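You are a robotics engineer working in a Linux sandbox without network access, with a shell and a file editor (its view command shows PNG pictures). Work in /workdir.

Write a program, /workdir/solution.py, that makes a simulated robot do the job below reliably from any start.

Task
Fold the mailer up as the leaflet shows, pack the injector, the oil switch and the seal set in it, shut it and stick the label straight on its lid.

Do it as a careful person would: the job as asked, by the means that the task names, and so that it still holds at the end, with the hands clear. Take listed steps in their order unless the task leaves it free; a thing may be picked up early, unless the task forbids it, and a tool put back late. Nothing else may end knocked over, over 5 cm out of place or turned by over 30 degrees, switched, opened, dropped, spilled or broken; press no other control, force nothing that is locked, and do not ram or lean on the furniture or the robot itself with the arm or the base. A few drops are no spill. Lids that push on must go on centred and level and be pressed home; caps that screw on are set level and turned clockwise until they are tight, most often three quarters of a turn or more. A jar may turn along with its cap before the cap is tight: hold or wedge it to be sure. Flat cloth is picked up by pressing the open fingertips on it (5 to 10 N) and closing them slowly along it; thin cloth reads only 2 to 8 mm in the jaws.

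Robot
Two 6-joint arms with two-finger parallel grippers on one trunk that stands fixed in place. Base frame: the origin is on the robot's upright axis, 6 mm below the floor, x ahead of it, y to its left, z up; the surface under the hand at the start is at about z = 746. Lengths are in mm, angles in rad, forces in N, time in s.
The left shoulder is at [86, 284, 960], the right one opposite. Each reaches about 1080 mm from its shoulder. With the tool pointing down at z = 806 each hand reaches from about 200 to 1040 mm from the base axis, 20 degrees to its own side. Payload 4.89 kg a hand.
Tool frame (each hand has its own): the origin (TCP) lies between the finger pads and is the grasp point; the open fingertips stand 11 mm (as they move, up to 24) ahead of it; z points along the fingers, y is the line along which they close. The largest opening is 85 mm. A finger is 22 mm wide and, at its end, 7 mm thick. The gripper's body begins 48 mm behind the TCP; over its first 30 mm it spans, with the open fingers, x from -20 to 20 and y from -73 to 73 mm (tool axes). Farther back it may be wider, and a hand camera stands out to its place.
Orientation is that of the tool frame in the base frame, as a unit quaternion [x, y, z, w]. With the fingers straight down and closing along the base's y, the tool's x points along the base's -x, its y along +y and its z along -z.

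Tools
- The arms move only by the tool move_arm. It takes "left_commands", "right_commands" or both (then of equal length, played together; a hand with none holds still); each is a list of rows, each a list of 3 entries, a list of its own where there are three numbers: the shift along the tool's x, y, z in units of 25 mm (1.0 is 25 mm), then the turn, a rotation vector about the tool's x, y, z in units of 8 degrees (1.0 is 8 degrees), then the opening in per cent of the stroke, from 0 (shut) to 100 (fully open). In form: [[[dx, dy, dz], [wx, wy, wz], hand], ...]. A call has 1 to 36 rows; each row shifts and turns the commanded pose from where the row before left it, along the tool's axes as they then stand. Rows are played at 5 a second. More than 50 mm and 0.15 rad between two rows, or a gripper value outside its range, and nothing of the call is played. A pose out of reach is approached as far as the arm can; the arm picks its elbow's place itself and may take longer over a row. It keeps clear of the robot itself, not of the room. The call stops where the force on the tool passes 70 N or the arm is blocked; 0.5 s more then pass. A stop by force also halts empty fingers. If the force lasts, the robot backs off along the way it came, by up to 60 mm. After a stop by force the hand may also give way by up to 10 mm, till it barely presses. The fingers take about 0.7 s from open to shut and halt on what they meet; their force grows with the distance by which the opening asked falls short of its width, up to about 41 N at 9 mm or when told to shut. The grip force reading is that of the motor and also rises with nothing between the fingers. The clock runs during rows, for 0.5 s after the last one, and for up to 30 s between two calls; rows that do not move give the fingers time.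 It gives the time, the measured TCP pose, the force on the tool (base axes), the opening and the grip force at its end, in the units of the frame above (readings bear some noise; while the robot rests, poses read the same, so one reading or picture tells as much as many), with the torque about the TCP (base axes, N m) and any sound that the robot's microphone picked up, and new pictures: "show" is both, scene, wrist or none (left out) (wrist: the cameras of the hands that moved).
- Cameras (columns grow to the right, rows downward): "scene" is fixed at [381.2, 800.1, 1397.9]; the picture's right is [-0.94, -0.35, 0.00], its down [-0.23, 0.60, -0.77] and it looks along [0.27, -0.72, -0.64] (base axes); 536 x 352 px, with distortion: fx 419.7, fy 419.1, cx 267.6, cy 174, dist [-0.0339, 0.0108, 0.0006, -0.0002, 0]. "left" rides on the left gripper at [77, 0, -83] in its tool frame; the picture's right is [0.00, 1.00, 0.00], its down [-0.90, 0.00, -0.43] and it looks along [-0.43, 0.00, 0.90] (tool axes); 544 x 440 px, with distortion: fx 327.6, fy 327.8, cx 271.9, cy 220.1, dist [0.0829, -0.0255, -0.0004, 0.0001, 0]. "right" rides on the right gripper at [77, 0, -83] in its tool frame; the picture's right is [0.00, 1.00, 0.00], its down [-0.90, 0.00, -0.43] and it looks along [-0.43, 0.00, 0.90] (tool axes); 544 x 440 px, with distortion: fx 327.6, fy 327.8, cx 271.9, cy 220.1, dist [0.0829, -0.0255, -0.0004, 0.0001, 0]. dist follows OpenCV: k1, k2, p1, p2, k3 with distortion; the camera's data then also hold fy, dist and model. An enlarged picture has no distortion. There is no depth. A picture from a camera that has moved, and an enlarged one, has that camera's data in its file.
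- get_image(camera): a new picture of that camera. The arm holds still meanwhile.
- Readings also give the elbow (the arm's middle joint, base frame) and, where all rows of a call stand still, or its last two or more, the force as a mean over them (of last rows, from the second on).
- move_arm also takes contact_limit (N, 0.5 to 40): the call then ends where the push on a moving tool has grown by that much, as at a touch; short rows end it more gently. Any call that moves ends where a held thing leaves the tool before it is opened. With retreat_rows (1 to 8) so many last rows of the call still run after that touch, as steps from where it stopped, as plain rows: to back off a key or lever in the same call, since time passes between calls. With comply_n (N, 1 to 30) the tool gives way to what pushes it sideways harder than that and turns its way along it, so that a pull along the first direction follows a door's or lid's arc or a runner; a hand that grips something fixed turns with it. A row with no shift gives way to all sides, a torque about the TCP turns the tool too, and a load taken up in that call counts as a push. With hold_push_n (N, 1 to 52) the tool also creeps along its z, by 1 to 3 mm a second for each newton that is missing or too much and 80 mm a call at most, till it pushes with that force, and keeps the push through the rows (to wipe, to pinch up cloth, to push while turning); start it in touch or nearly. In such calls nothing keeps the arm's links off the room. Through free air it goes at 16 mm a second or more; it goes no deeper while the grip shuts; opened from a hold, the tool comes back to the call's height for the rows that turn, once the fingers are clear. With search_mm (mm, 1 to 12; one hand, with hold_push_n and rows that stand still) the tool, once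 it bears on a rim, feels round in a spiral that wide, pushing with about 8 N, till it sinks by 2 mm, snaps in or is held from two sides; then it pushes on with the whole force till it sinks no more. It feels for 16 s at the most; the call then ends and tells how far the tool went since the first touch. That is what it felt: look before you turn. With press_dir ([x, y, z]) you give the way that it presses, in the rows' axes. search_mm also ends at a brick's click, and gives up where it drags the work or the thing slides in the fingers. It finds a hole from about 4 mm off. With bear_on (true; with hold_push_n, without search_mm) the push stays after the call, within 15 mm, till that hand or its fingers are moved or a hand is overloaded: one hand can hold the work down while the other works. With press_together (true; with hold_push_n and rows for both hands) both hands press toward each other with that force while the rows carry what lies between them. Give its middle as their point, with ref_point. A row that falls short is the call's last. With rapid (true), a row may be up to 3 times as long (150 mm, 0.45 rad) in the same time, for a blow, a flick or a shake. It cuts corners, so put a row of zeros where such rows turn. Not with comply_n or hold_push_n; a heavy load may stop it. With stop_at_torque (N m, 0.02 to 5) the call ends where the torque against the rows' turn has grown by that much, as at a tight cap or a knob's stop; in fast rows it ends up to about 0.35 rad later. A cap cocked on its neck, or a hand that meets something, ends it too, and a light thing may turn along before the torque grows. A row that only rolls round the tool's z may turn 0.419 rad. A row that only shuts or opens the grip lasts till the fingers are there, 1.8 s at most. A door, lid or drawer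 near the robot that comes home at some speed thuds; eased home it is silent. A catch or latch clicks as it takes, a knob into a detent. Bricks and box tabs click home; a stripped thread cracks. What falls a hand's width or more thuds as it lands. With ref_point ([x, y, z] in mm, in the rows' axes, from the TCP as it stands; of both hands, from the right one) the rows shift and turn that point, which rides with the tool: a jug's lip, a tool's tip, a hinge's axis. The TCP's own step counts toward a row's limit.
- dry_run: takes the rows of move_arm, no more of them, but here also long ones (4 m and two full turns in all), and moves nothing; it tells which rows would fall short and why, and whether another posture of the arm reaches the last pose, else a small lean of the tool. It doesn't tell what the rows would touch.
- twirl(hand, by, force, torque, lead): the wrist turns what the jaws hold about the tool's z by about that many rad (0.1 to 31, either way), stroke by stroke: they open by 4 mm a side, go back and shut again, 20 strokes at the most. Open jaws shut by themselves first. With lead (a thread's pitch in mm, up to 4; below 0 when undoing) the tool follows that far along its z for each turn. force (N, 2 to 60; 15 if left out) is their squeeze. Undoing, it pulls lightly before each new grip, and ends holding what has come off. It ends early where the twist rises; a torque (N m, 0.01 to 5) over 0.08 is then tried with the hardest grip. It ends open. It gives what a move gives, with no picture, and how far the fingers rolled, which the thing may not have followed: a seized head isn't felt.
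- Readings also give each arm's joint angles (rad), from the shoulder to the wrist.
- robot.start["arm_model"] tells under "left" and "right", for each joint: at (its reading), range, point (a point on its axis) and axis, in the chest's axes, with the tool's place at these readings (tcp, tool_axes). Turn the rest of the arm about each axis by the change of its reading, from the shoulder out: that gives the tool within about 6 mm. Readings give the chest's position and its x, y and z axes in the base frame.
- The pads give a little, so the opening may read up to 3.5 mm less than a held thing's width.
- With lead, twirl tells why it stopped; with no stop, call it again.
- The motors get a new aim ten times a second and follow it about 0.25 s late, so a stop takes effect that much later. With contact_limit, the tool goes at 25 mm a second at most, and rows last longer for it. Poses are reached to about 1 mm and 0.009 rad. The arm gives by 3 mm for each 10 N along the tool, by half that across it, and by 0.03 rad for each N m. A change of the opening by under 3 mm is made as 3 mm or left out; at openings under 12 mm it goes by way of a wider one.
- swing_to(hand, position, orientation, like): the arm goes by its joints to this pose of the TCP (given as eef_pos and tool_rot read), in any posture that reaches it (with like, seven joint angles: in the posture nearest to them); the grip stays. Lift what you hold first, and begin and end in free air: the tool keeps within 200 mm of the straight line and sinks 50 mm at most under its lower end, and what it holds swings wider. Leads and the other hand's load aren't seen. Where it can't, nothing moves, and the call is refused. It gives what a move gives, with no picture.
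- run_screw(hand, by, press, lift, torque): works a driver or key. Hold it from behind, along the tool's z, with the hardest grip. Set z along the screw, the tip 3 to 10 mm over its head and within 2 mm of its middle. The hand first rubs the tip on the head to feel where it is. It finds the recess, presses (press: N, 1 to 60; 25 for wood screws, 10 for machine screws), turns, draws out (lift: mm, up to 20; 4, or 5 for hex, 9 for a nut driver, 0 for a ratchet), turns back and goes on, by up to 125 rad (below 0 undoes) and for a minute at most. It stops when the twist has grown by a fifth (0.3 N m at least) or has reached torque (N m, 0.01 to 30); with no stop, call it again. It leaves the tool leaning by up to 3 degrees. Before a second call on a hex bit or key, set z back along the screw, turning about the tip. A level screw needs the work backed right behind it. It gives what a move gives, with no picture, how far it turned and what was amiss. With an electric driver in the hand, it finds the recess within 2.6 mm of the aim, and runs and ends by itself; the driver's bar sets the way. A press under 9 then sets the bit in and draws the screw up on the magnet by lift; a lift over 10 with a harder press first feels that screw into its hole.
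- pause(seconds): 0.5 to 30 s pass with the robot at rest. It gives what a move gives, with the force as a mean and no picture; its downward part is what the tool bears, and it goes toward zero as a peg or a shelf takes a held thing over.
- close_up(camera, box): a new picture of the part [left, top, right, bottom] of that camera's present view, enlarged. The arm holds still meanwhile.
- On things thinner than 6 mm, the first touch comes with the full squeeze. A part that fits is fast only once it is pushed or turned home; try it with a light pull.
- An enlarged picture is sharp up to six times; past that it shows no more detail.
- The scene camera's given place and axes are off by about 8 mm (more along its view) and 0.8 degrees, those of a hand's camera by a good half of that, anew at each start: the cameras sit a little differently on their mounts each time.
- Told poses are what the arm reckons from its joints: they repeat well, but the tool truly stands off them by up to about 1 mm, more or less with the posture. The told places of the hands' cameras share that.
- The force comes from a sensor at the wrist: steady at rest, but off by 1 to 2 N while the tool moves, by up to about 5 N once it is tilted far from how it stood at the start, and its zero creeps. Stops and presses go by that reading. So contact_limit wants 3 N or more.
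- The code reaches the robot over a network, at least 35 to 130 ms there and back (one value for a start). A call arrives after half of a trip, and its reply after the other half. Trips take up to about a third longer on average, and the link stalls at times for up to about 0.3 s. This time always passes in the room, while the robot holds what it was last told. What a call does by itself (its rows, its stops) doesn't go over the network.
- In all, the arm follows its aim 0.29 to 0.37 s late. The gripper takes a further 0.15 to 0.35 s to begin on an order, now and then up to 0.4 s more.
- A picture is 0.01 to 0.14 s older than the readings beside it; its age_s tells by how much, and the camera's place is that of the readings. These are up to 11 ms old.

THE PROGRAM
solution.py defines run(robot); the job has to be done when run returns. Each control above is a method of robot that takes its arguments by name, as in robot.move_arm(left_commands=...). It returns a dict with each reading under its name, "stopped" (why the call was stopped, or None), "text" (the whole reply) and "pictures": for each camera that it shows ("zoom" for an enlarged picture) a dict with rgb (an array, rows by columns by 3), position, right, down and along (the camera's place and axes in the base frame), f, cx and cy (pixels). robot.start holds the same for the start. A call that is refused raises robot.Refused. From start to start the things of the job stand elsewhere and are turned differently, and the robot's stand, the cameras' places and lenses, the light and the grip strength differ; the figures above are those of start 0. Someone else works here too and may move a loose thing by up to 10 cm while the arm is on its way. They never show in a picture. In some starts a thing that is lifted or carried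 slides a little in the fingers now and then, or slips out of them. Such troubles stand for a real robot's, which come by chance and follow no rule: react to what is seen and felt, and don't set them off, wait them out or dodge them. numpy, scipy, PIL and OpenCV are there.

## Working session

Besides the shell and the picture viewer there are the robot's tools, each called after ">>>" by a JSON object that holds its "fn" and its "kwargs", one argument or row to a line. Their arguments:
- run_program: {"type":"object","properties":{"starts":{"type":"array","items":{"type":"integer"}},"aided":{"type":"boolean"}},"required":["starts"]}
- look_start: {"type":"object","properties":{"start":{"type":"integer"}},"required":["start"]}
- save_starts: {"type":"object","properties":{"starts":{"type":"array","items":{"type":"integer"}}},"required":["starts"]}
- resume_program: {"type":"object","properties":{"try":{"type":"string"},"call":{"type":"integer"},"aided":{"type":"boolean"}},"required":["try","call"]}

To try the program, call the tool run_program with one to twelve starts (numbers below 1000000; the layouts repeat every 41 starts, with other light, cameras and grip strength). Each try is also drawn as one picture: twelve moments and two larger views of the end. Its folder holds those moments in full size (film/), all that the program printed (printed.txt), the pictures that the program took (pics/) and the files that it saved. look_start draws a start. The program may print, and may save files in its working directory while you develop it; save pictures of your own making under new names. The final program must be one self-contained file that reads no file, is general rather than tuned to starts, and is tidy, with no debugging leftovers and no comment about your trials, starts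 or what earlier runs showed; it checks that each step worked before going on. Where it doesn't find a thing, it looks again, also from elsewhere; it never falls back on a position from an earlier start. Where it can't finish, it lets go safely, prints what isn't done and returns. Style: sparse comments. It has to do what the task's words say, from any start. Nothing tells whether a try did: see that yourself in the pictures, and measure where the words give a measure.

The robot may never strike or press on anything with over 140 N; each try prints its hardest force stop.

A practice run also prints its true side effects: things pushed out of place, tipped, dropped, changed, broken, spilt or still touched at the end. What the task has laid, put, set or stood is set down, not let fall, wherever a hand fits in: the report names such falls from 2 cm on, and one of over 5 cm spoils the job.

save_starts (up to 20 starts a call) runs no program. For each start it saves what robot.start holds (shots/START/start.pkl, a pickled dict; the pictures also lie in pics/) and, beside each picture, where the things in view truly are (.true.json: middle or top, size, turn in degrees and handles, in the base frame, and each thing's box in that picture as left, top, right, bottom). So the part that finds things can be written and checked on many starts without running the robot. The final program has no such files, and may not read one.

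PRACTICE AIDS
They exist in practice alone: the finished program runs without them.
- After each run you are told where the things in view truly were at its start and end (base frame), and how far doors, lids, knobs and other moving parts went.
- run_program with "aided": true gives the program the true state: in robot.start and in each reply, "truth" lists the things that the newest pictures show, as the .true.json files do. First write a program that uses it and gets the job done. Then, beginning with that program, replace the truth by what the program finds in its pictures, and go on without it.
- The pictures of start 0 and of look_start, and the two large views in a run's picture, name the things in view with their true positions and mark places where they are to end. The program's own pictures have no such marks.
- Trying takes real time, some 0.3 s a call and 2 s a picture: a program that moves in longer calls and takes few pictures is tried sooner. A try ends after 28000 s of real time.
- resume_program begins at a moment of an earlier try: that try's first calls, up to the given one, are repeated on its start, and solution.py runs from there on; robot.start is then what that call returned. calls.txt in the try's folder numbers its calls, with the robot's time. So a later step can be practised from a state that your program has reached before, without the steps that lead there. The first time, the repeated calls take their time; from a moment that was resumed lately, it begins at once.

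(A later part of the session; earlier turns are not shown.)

```bash
cd /workdir && wc -l dev/*.py && ls runs | tail -20
```

```text
   83 dev/dbg.py
  286 dev/fold.py
   74 dev/geom.py
  145 dev/label.py
  148 dev/lib.py
   38 dev/main.py
   82 dev/pack.py
  330 dev/place.py
  335 dev/see.py
  140 dev/shut.py
 1661 total
056_start99
057_start99
058_start102
058_start148
058_start50
058_start57
058_start84
058_start85
058_start87
058_start95
059_start26
059_start27
059_start28
059_start29
059_start30
059_start31
059_start32
059_start33
059_start34
059_start35
```

```bash
cd /workdir && cat dev/lib.py dev/geom.py dev/place.py dev/main.py
```

```text
"""Folds a roll-end mailer, packs three cartons in it, shuts it and labels its lid."""
import re

import cv2
import numpy as np
from scipy.ndimage import maximum_filter1d
from scipy.optimize import least_squares
from scipy.spatial.transform import Rotation as Rot

UP = np.array([0.0, 0.0, 1.0])
HAND = {1: 'right', -1: 'left'}


def vec(*a):
    return np.array(a, float)


def unit(a):
    a = np.asarray(a, float)
    return a / np.linalg.norm(a)


def turn(axis, deg):
    return cv2.Rodrigues(np.eye(3)['xyz'.index(axis)] * np.radians(deg))[0]


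def sind(a):
    return np.sin(np.radians(a))


def cosd(a):
    return np.cos(np.radians(a))


def wrap(a, period=360.0):
    return (a + period / 2) % period - period / 2


def aim(z, x):
    """Tool axes with the fingers along z and the camera on the side of x."""
    z = unit(z)
    y = unit(np.cross(z, x))
    return np.column_stack([np.cross(y, z), y, z])


def tip_length(gap):
    """How far the fingertips stand ahead of the TCP at this opening."""
    return np.sqrt(57.5 ** 2 - (gap / 2 - 5.5) ** 2) - 33.0


class Halt(Exception):
    pass


class Pose:
    """Point midway between the fingertips, tool axes and opening in mm."""

    def __init__(self, tip, R, gap):
        self.tip, self.R, self.gap = np.asarray(tip, float), R, float(gap)

    @property
    def tcp(self):
        return self.tip - self.R[:, 2] * tip_length(self.gap)

    def moved(self, d=(0, 0, 0), gap=None):
        return Pose(self.tip + np.asarray(d, float), self.R, self.gap if gap is None else gap)


def between(a, b, t):
    rv = Rot.from_matrix(a.R.T @ b.R).as_rotvec()
    return Pose(a.tip + t * (b.tip - a.tip), a.R @ Rot.from_rotvec(t * rv).as_matrix(), a.gap + t * (b.gap - a.gap))


class Frame:
    def __init__(self, origin, yaw):
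        self.o, self.yaw, self.R = np.asarray(origin, float), yaw, turn('z', yaw)

    def point(self, *p):
        return self.o + self.R @ np.array(p, float).ravel()

    def local(self, p):
        return (np.asarray(p) - self.o) @ self.R

    def pose(self, tip, R, gap=0.0):
        return Pose(self.point(tip), self.R @ R, gap)


def rows_along(poses):
    return [[(a.R.T @ (b.tcp - a.tcp) / 25).tolist(),
             (Rot.from_matrix(a.R.T @ b.R).as_rotvec(degrees=True) / 8).tolist(),
             float(np.clip(b.gap / 0.85, 0, 100))] for a, b in zip(poses, poses[1:])]


class Rig:
    def __init__(self, robot):
        self.robot, self.last = robot, robot.start
        self.at = {h: self.measured(h, min(85.0, self.width(h))) for h in HAND.values()}
        self.clicks = 0

    def measured(self, h, gap=None):
        gap = self.at[h].gap if gap is None else gap
        R = Rot.from_quat(self.last[h + '_tool_rot']).as_matrix()
        return Pose(np.array(self.last[h + '_eef_pos']) + R[:, 2] * tip_length(gap), R, gap)

    def force(self, h):
        return np.array(self.last[h + '_ft_force'])

    def width(self, h):
        return self.last[h + '_grip_width']

    def reaches(self, h, poses):
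        return 'fall short' not in self.robot.dry_run(**{h + '_commands': rows_along([self.at[h]] + poses)})['text']

    def move(self, paths, speed=170.0, rest=0, stops=0, **options):
        """Play way points for one hand or both, then rows at rest. Tells whether a touch ended the move."""
        paths = {h: [p] if isinstance(p, Pose) else list(p) for h, p in paths.items()}
        track = {h: [self.at[h]] for h in paths}
        for k in range(max(len(p) for p in paths.values())):
            legs = {h: (track[h][-1], p[min(k, len(p) - 1)]) for h, p in paths.items()}
            n = max(max(np.linalg.norm(b.tip - a.tip) / min(speed / 5, 42), abs(b.gap - a.gap) / 30,
                        Rot.from_matrix(a.R.T @ b.R).magnitude() / 0.14) for a, b in legs.values())
            n = max(1, int(np.ceil(n - 1e-6)))
            for h, (a, b) in legs.items():
                track[h] += [between(a, b, (i + 1) / n) for i in range(n)]
        track = {h: t[1:] + [t[-1]] * rest for h, t in track.items()}
        rows = {h + '_commands': rows_along([self.at[h]] + t[:36]) for h, t in track.items()}
        self.last = self.robot.move_arm(**rows, **options)
        text, total = self.last['text'], len(next(iter(track.values())))
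        self.clicks += sum(line.count('click') for line in text.splitlines() if line.startswith('heard'))
        short = 'out of reach' in text
        cut = re.search(r'row (\d+)', text) if short or self.last['stopped'] else None
        played = min(total, int(cut.group(1)) if cut else 36)
        self.at.update({h: t[played - 1] for h, t in track.items()})
        ahead = {h: t[played:] for h, t in track.items()}
        if cut:
            # A stop leaves both hands where they stand.
            ahead = {h: [p] + ahead.get(h, []) for h, p in self.at.items()}
            self.at = {h: self.measured(h) for h in self.at}
        log(self, paths)  # DEBUG
        if 'as much as was asked' in text:
            return True
        if short:
            raise Halt('a pose is out of reach')
        idle = any('(%s hand)' % h in text for h in self.at if h not in paths)
        if self.last['stopped'] and (stops > 3 or not (idle or 'left the tool' in text)):
            raise Halt('the arm was %s' % self.last['stopped'].split(';')[0])
        return bool(played < total or cut) and self.move(ahead, speed, 0, stops + bool(cut), **options)


# The blank, flat, in its own frame: x to the right, y toward the lid, z up from the table.
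# name: (parent, point on the crease, way the panel extends, outline)
def both_halves(half):
    return half + [(-x, y) for x, y in reversed(half)]


PANELS = {
    'base': (None, (0, 0), (0, 1), both_halves([(103.2, -61.5), (103.2, 61.5)])),
    'front': ('base', (0, -61.5), (0, -1),
              both_halves([(4, -111.8), (8.5, -115.5), (10.5, -122.3), (100, -122.3), (100, -61.5)])),
    'back': ('base', (0, 61.5), (0, 1), both_halves([(100, 61.5), (100, 122.6)])),
    'lid': ('back', (0, 122.6), (0, 1), both_halves([(92, 122.6), (92, 242.3)])),
    'tuck': ('lid', (0, 242.3), (0, 1),
             both_halves([(87.5, 242.3), (87.5, 277), (84.5, 286.5), (77, 294.4), (66, 297.5)])),
}
EAR = [(100, 65), (110, 65.5), (152.5, 65.6), (157.3, 70), (157.3, 105), (133, 118), (100, 121)]
WING = [(92, 125.5), (104, 127.8), (117, 136.8), (131, 153.3), (144, 176), (144, 217.5), (92, 236.4)]
for side in (1, -1):
    for name, parent, crease, outline in (
            ('front ear', 'front', 100, [(x, -y) for x, y in reversed(EAR)]),
            ('back ear', 'back', 100, EAR),
            ('wing', 'lid', 92, WING),
            ('outer', 'base', 103.2, [(103.2, -62.5), (164.2, -62.5), (164.2, 62.5), (103.2, 62.5)]),
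            ('top', ('outer', side), 164.2, [(164.2, -59), (171.1, -59), (171.1, 59), (164.2, 59)]),
            ('inner', ('top', side), 171.1, [(171.1, -59), (230.3, -56), (230.3, 56), (171.1, 59)])):
        PANELS[name, side] = (parent, (side * crease, 0), (side, 0), [(side * x, y) for x, y in outline][::side])


def panel_frame(name, angles, panels=PANELS):
    """Turn and shift that take a point of the flat blank to its place in the folded one."""
    parent, crease, way, _ = panels[name]
    if parent is None:
        return np.eye(3), np.zeros(3)
    R0, t0 = panel_frame(parent, angles, panels)
    R = cv2.Rodrigues(vec(way[1], -way[0], 0) * np.radians(angles.get(name, 0.0)))[0]
    pivot = vec(*crease, 1.5)
    return R0 @ R, t0 + R0 @ (pivot - R @ pivot)


def lean(tilt, toward, camera):
    """Tool axes with the wrist leaning toward a bearing and the camera on the side of another."""
    axis = vec(-sind(toward), cosd(toward), 0)
    return Rot.from_rotvec(axis * np.radians(tilt)).as_matrix() @ aim(-UP, (cosd(camera), sind(camera), 0))


# Corners of the shut fingers' ends, from the point between the tips.
TIP_HULL = np.array([(sx * x, sy * y, z) for sx in (1, -1) for sy in (1, -1) for x, y, z in
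                     ((6, 7.3, 0), (9.5, 7.3, -1.5), (11, 7.3, -5), (7, 12.5, -6.5), (7, 14.3, -12))])


def touching(point, push, R):
    """Where the tip of shut fingers stands when they bear on a face at a point."""
    hull = TIP_HULL @ R.T
    depth = hull @ push
    weight = np.exp(depth - depth.max())
    contact = weight @ hull / weight.sum()
    return np.asarray(point, float) - contact - push * (depth.max() - contact @ push)


def behind(name, spot, angles, R):
    """Tip position of shut fingers that bear on a panel's outer face."""
    Rp, t = panel_frame(name, angles)
    return touching(Rp @ vec(*spot, 0) + t, Rp[:, 2], R)


def slant(side, tilt, toward, camera):
    """As lean, with bearings given for the right hand and mirrored for the left."""
    return lean(tilt, *[a if side > 0 else 180 - a for a in (toward, camera)])


def tilted(side, out, forward):
    """Tool axes with the camera toward the robot, leaning outward from the mailer and toward the robot."""
    return turn('y', side * out) @ turn('x', forward) @ lean(0, 0, -90)


PLACE = dict(x=15, y=15, yaw=5)


class Job(Rig):
    """The robot and what it knows of the scene."""

    def __init__(self, robot):
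        super().__init__(robot)
        self.mounts, self.cartons = {}, {}
        self.box = self.edge = self.label = self.whites = None

    @property
    def M(self):
        return frame_of(self.box)

    def look(self, paths=None, hands=None):
        if paths:
            self.move(paths, speed=200, rest=2)
        poses = {h: self.measured(h) for h in self.at}
        views = [View(h, self.robot.get_image(camera=h)['pictures'][h], self.mounts, poses) for h in hands or paths]
        keep(self, views)  # DEBUG
        return views


def frame_of(state):
    return Frame((state['x'], state['y'], state['z']), state['yaw'])


def over(g, hand, goal, height=130):
    """A way to the goal that first rises to this height above the table."""
    level = g.box['z'] + height
    return [p.moved(UP * max(0, level - p.tip[2])) for p in (g.at[hand], goal)] + [goal]


def overviews(g):
    """Pairs of pictures of the whole table, from one vantage after another."""
    room = Frame((0, 0, 740), -90)
    for across, ahead, distance, tilt in ((270, 565, 540, 0), (270, 830, 570, 18), (470, 720, 500, 10),
                                          (170, 720, 480, 10)):
        poses = {HAND[s]: viewpoint(room, (s * across, ahead, 0), distance, lean(tilt, -90, -90)) for s in HAND}
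        yield g.look({h: [g.at[h].moved(UP * max(0, 1010 - g.at[h].tip[2])), p] for h, p in poses.items()})


def find_blank(g, z):
    views = []
    for pair in overviews(g):
        views += pair
        if len(views) > 2:
            state = MAILER.fit(spot_blank(views, z), views, dict(PLACE, z=10), (12, 8, 5))
            if MAILER.support(state, views, reach=5).sum() > 200:
                return state, views
    raise Halt('the flat mailer was not found')


def middle(g):
    """A frame at the middle of the flat blank."""
    return Frame(g.M.point(0, 50, 0), g.M.yaw)


def survey(g):
    g.box, views = find_blank(g, 741)
    square = Frame(middle(g).o, -90)
    for across, tilt, toward, camera in ((50, 28, -45, -20), (60, 34, -35, -150)):
        views += g.look({HAND[s]: viewpoint(square, (s * across, 0, 0), 380, slant(s, tilt, toward, camera))
                         for s in HAND})
    mounts = {(h, i): 4 if i < 3 else 0.5 for h in g.at for i in range(6)}
    g.box = MAILER.fit(g.box, views, {**PLACE, 'z': 10, **mounts}, (12, 7, 4))
    g.move({HAND[s]: [above(square, (s * 105, 0), tilted(s, 8, 0), g.box['z'] - square.o[2] + z) for z in (116, 16)]
            for s in HAND})
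    g.move({h: p.moved(UP * -19) for h, p in g.at.items()}, speed=30, rest=1)
    if min(g.force(h)[2] for h in g.at) < 3:
        g.move({h: p.moved(UP * -7) for h, p in g.at.items()}, speed=30, rest=1)
    g.box['z'] = np.mean([g.measured(h).tip[2] for h in g.at]) - 3.2
    g.move({h: p.moved(UP * 60) for h, p in g.at.items()})
    g.box = MAILER.fit(g.box, views, {**PLACE, **mounts}, (5, 3, 2, 2))
    g.mounts.update({k: g.box.pop(k) for k in mounts})
    g.whites, z = card_colour(views, g.box), g.box['z']
    more = overviews(g)
    while not find_things(g, views):
        pair = next(more, None)
        if pair is None:
            raise Halt('the table edge, the label or a carton was not found')
        views += pair
    close = g.look({HAND[s]: over(g, HAND[s], g.edge.pose((s * 200, 90, 220), lean(0, 0, -90))) for s in HAND})
    g.edge = table_edge(close, z, g.edge) or g.edge
    versus(g, 'survey edge %.0f %.1f' % (g.edge.o[0], g.edge.yaw))  # DEBUG


def find_things(g, views):
    z = g.box['z']
    g.edge, g.label = table_edge(views[:2] + views[8:], z), spot_label(views[:4] + views[8:], g.whites, z)
    if not (g.edge and g.label):
        return False
    g.label = LABEL.fit(g.label, views, dict(PLACE, z=2))
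    g.cartons = {name: find_carton(views, g.whites, name, z, lambda p: on_table(g, p), 9) for name in CARTONS}
    return all(g.cartons.values())


def on_table(g, p):
    return 0 < g.edge.local(p)[1] < 620 and abs(p[1]) < 750


def outside(frame, size, P):
    """Distance of points from an oblong that is centred in a frame."""
    return np.linalg.norm(np.maximum(abs(frame.local(P)[..., :2]) - vec(*size[:2]) / 2, 0), axis=-1)


FEEDER = (120, 118, 75)
OVERHANG = 20.0
NOOK = vec(166.6, 73.1)


def feeder(g):
    return Frame(frame_of(g.label).point(0, 36, -FEEDER[2]), g.label['yaw'])


def workplace(g, room=300, depth=OVERHANG, skew=-2):
    """A place for the mailer with this much room to the feeder, this far behind the table's edge."""
    corners = g.edge.local([feeder(g).point(c * (120, 164, 0)) for c in CORNERS])
    return Frame(g.edge.point(min(260, corners[:, 0].min()) - room, depth, 0), g.edge.yaw + skew)


def bench(g):
    """Where the folded box is packed and shut."""
    return workplace(g, 230, np.clip(620 - g.edge.o[0], 85, 210), 0)


def outlines(path):
    """Points on the blank's rim along a path of its middle; a path's rows are x, y, z, yaw."""
    rim = MAILER.spot[MAILER.cut][::3] - (0, 50, 0)
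    return np.array([rim @ turn('z', p[3]).T + p[:3] for p in path])


def plan_slide(g):
    """A path to the workplace that keeps off the feeder and off what stands at the back of the table."""
    start, work = vec(*middle(g).o, g.M.yaw), workplace(g)
    yaw = start[3] + wrap(work.yaw - start[3])
    pivot, goal = work.point(0, 160, 0), vec(*work.point(0, 60, 0), yaw)
    routes = [[start, goal]]
    for bearing in (-90, -120, -150, 180, -60):
        for length in (10, 60, 130):
            aside = start + (*work.R @ vec(cosd(bearing), sind(bearing), 0) * length, 0)
            routes += [[start, aside, goal], [start, aside, vec(*pivot, start[3]), vec(*pivot, yaw), goal]]
    best = []
    for route in routes:
        path = np.vstack([start] + [np.linspace(a, b, 2 + int(np.linalg.norm((b - a) * (1, 1, 1, 3)) / 14))[1:]
                                    for a, b in zip(route, route[1:])])
        rim = outlines(path)
        room = outside(feeder(g), FEEDER, rim).min(1)
        cell = np.clip(g.M.local(rim[g.edge.local(rim)[..., 1] > 440])[:, :2] * 2 + 700, 0, 1399).astype(int)
        strays = (MAILER.raster[cell[:, 1], cell[:, 0]] == 255).sum()
        near_edge = np.maximum(0, 60 - g.edge.local(path[1:, :3])[:, 1]).sum()
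        best.append((10 * np.maximum(0, 25 - room).sum() + 5 * strays + near_edge + len(path), len(best), path))
    return min(best)[2]


def above(frame, spot, R, height):
    """Shut fingers whose lowest point is this high over a spot."""
    return frame.pose(touching((*spot, height), -UP, R), R)


def stretch(p, side=-1):
    """How far a point lies beyond the easy reach of an upright hand."""
    return np.linalg.norm(p[:2] - (60, -420 * side)) - 880


def reaching(p, side, camera):
    """Tool axes as upright as the arm's reach allows at this point."""
    tilt = np.interp(stretch(p, side), (-500, -420, 15, 150), (-8, 0, 0, 29))
    return lean(tilt, np.degrees(np.arctan2(-420 * side - p[1], 60 - p[0])), camera)


def fingers_at(place, spots, height):
    """The right and the left hand at two spots beside the blank, a little open so as not to nip its edge."""
    poses, gap = {}, 4
    for side, spot in zip(HAND, spots):
        p = Frame(place[:3], place[3]).point(spot[0], spot[1] - 50, height)
        R = reaching(p, side, place[3] - 90 * np.sign(spots[0][0]))
        poses[HAND[side]] = Pose((*p[:2], touching(p, -UP, R)[2] + gap / 2 * abs(R[2, 1])), R, gap)
    return poses


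def shove(g, path, loose, snug):
    """Set the fingers down at the loose spots and push the blank along the path from the snug ones."""
    g.move({h: over(g, h, p) for h, p in fingers_at(path[0], loose, 12).items()})
    g.move(fingers_at(path[0], loose, -0.7), speed=35)
    steps = [fingers_at(p, snug, -0.7) for p in path]
    snagged = g.move({h: [s[h] for s in steps] for h in g.at}, speed=50, rest=2, contact_limit=25)
    free = g.at if snagged else fingers_at(path[-1], loose, 1)
    g.move({h: [p] + 4 * [p.moved(UP, 10)] + [p.moved(UP * 40, 10)] for h, p in free.items()})
    x, y, _ = Frame(path[-1, :3], path[-1, 3]).point(0, -50, 0)
    g.box.update(x=x, y=y, yaw=path[-1, 3])


def slide(g, path):
    """Cage the blank by two opposite nooks between ear and side flap, and take it as far as one stroke goes."""
    def merit(nook):
        swing = abs(wrap(path[:, 3] + np.degrees(np.arctan2(nook[1], nook[0])) + 90))
        return np.cumprod(swing < 72).sum(), (path[0, 3] - path[-1, 3]) * nook.prod()

    nook = max((NOOK * (u, v) for u in (1, -1) for v in (1, -1)), key=merit)
    spots = np.array([nook, -nook])
    shove(g, path[:merit(nook)[0]], spots + 7 * np.sign(spots), spots + 3 * np.sign(spots))


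def square_up(g, work):
    """Push each side flap by its edge to where it belongs."""
    ends = [np.sign(work.local(g.M.point(side * 185, 0, 0))[1]) for side in HAND]
    path = np.array([(*middle(g).o, g.M.yaw), (*work.point(0, 50, 0), g.M.yaw + wrap(work.yaw - g.M.yaw))])
    shove(g, path, *[[(side * 185, end * v) for side, end in zip(HAND, ends)] for v in (78, 69.3)])


def locate_blank(g):
    square = Frame(middle(g).o, -90)
    views = g.look({HAND[s]: over(g, HAND[s], viewpoint(square, (s * 90, 0, 0), 380, tilted(s, 12, 0))) for s in HAND})
    state = MAILER.fit(g.box, views, PLACE, (16, 10, 5, 2.5, 2))
    note('support %.2f' % MAILER.support(state, views).mean(), 'lag', g.M.local(frame_of(state).o).round(1), round(state['yaw'] - g.M.yaw, 1))  # DEBUG
    if MAILER.support(state, views).mean() < 0.6:
        state = dict(find_blank(g, g.box['z'])[0], z=g.box['z'])
    g.box = state
    versus(g, 'blank')  # DEBUG


def place_blank(g):
    for _ in range(10):
        locate_blank(g)
        work, path = workplace(g), plan_slide(g)
        rim = outlines(path)
        fingers = [Frame(p[:3], p[3]).point(u, v, 0) for p in path for u in (-185, 185) for v in (-140, 40)]
        later = [bench(g).point(u, v, 0) for u in range(-250, 200, 30) for v in range(-80, 161, 30)]
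        clear_away(g, np.vstack([*rim, *fingers, *later, rim[-1] - 30 * work.R[:, 0]]))
        off = work.local(g.M.o)
        note('off', off.round(1), round(wrap(g.M.yaw - work.yaw), 1))  # DEBUG
        if abs(off[0]) < 15 and abs(off[1]) + 4 * abs(wrap(g.M.yaw - work.yaw)) < 6:
            return
        if abs(off[0]) < 15 and abs(off[1]) + 3 * abs(wrap(g.M.yaw - work.yaw)) < 45:
            square_up(g, work)
        else:
            slide(g, path)
    raise Halt('the flat mailer would not slide to the edge of the table')


def clear_away(g, swept):
    """Set aside the cartons that lie far off or where the blank will pass."""
    for name in sorted(CARTONS, key=lambda n: -g.cartons[n].o[1]):
        size = CARTONS[name][0]
        for _ in range(4):
            if outside(g.cartons[name], size, swept).min() > 15 and stretch(g.cartons[name].o) < 0:
                break
            grip = pick(g, name, across=True)
            carton = g.cartons[name]
            spots = [Frame(g.edge.point(-left, depth, 0), carton.yaw)
                     for left in range(300, 601, 15) for depth in range(90, 361, 15)]
            others = np.vstack([f.point(c * k * CARTONS[n][0]) for n, f in g.cartons.items() if n != name
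                                for c in CORNERS[:4] for k in ((1, 1, 0), (0, 1, 0))])
            spot = min(spots, key=lambda f: np.linalg.norm(f.o - carton.o) + 50 * (
                max(0, 40 - outside(f, size, swept).min()) + max(0, 50 - outside(f, size, others).min())
                + max(0, 500 - f.o[0]) + max(0, stretch(f.o) + 20)))
            goal = setting(grip, carton, spot)
            g.move({'left': [grip.moved(UP * 40), goal.moved(UP * 40), goal.moved(UP * 8)]})
            if holds(g, name, across=True):
                g.move({'left': goal.moved(-UP)}, speed=20, contact_limit=6)
                g.cartons[name] = spot
                let_go(g, 'left', 16)
            else:
                let_go(g, 'left', 16)
                seek_carton(g, name)
        else:
            raise Halt('the %s could not be set aside' % name)


def setting(grip, carton, spot):
    """The hand's pose when the carton that it grips lies on a spot."""
    level = unit(grip.R[:, 1] * (1, 1, 0))
    x = np.cross(level, grip.R[:, 2])
    return spot.pose(carton.local(grip.tip), carton.R.T @ aim(np.cross(x, level), x), grip.gap)


def let_go(g, hand, wider):
    g.move({hand: g.at[hand].moved(gap=min(85, g.at[hand].gap + wider))}, rest=3)
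    g.move({hand: g.at[hand].moved(UP * 90)})


def holds(g, name, across):
    return g.width('left') > CARTONS[name][0][across] - 3.6


def seek_carton(g, name):
    for views in overviews(g):
        found = find_carton(views, g.whites, name, g.box['z'], lambda p: on_table(g, p), 9)
        if found:
            g.cartons[name] = found
            return
    raise Halt('the %s was not found' % name)


def pick(g, name, across, depth=14):
    """Grip a carton from above with the left hand, across its width or along its length."""
    size = CARTONS[name][0]

    def grip_pose():
        carton = g.cartons[name]
        R = reaching(carton.o, -1, 180 + wrap(carton.yaw + (0 if across else 90) - 180, 180))
        gap = min(85, size[across] + 22 - 36 * abs(R[2, 1]))
        return Pose(carton.point(0, 0, max(size[2] - depth, 2 + (gap / 2 + 7) * abs(R[2, 1]))), R, gap)

    for _ in range(7):
        hover = grip_pose().moved(UP * 100)
        views = g.look({'left': over(g, 'left', hover, 100)})
        found = find_carton(views, g.whites, name, g.box['z'], lambda p: on_table(g, p), 5)
        if not found:
            seek_carton(g, name)
            continue
        g.cartons[name] = found
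        if not fake(g) and name in g.robot.T: note('pick', name, found.local(g.robot.T[name]['centre']).round(1), round(wrap(g.robot.T[name]['yaw'] - found.yaw, 180), 1))  # DEBUG
        grip = grip_pose()
        if np.linalg.norm((grip.tip - hover.tip)[:2]) > 25:
            continue
        g.move({'left': [grip.moved(UP * 60), grip.moved(UP * (depth + 12))]})
        if g.move({'left': grip}, speed=25, contact_limit=7):
            continue
        grip = grip.moved(gap=size[across] - 5)
        g.move({'left': grip}, rest=4)
        note('grip', g.width('left'), g.last.get('left_finger_force'))  # DEBUG
        if holds(g, name, across):
            return grip
        let_go(g, 'left', 25)
    raise Halt('the %s could not be gripped' % name)


STEPS = [('finding the things', survey),
         ('laying out the mailer', place_blank),
         ('raising the back wall', raise_back),
         ('raising the front wall', raise_front),
         ('rolling in the right wall', right_wall),
         ('', right_latch),  # DEBUG
         ('rolling in the left wall', left_wall),
         ('', left_roll),  # DEBUG
         ('packing the cartons', pack),
         ('folding the wings', fold_wings),
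         ('folding the tuck flap', fold_tuck),
         ('shutting the lid', shut),
         ('sticking on the label', stick_label)]


def withdraw(g):
    """Set down what is held, let go and raise both hands clear."""
    for hand in g.at:
        try:
            if g.width(hand) > max(25, g.at[hand].gap + 1):
                g.move({hand: g.at[hand].moved(UP * -100)}, speed=25, contact_limit=6)
            g.move({hand: g.at[hand].moved(gap=min(85, g.width(hand) + 14))}, rest=3)
            g.move({hand: g.at[hand].moved(UP * max(0, 950 - g.at[hand].tip[2]))}, speed=25, contact_limit=20)
        except (Halt, g.robot.Refused) as trouble:
            print('The %s hand is not clear: %s.' % (hand, trouble))


def run(robot):
    g = Job(robot)
    for i, (_, step) in enumerate(STEPS):
        try:
            step(g)
        except (Halt, robot.Refused) as trouble:
            print('Stopped: %s. Not done: %s.' % (trouble, ', '.join(name for name, _ in STEPS[i:])))
            return withdraw(g)
    print('The mailer is folded, packed, shut and labelled.')
```

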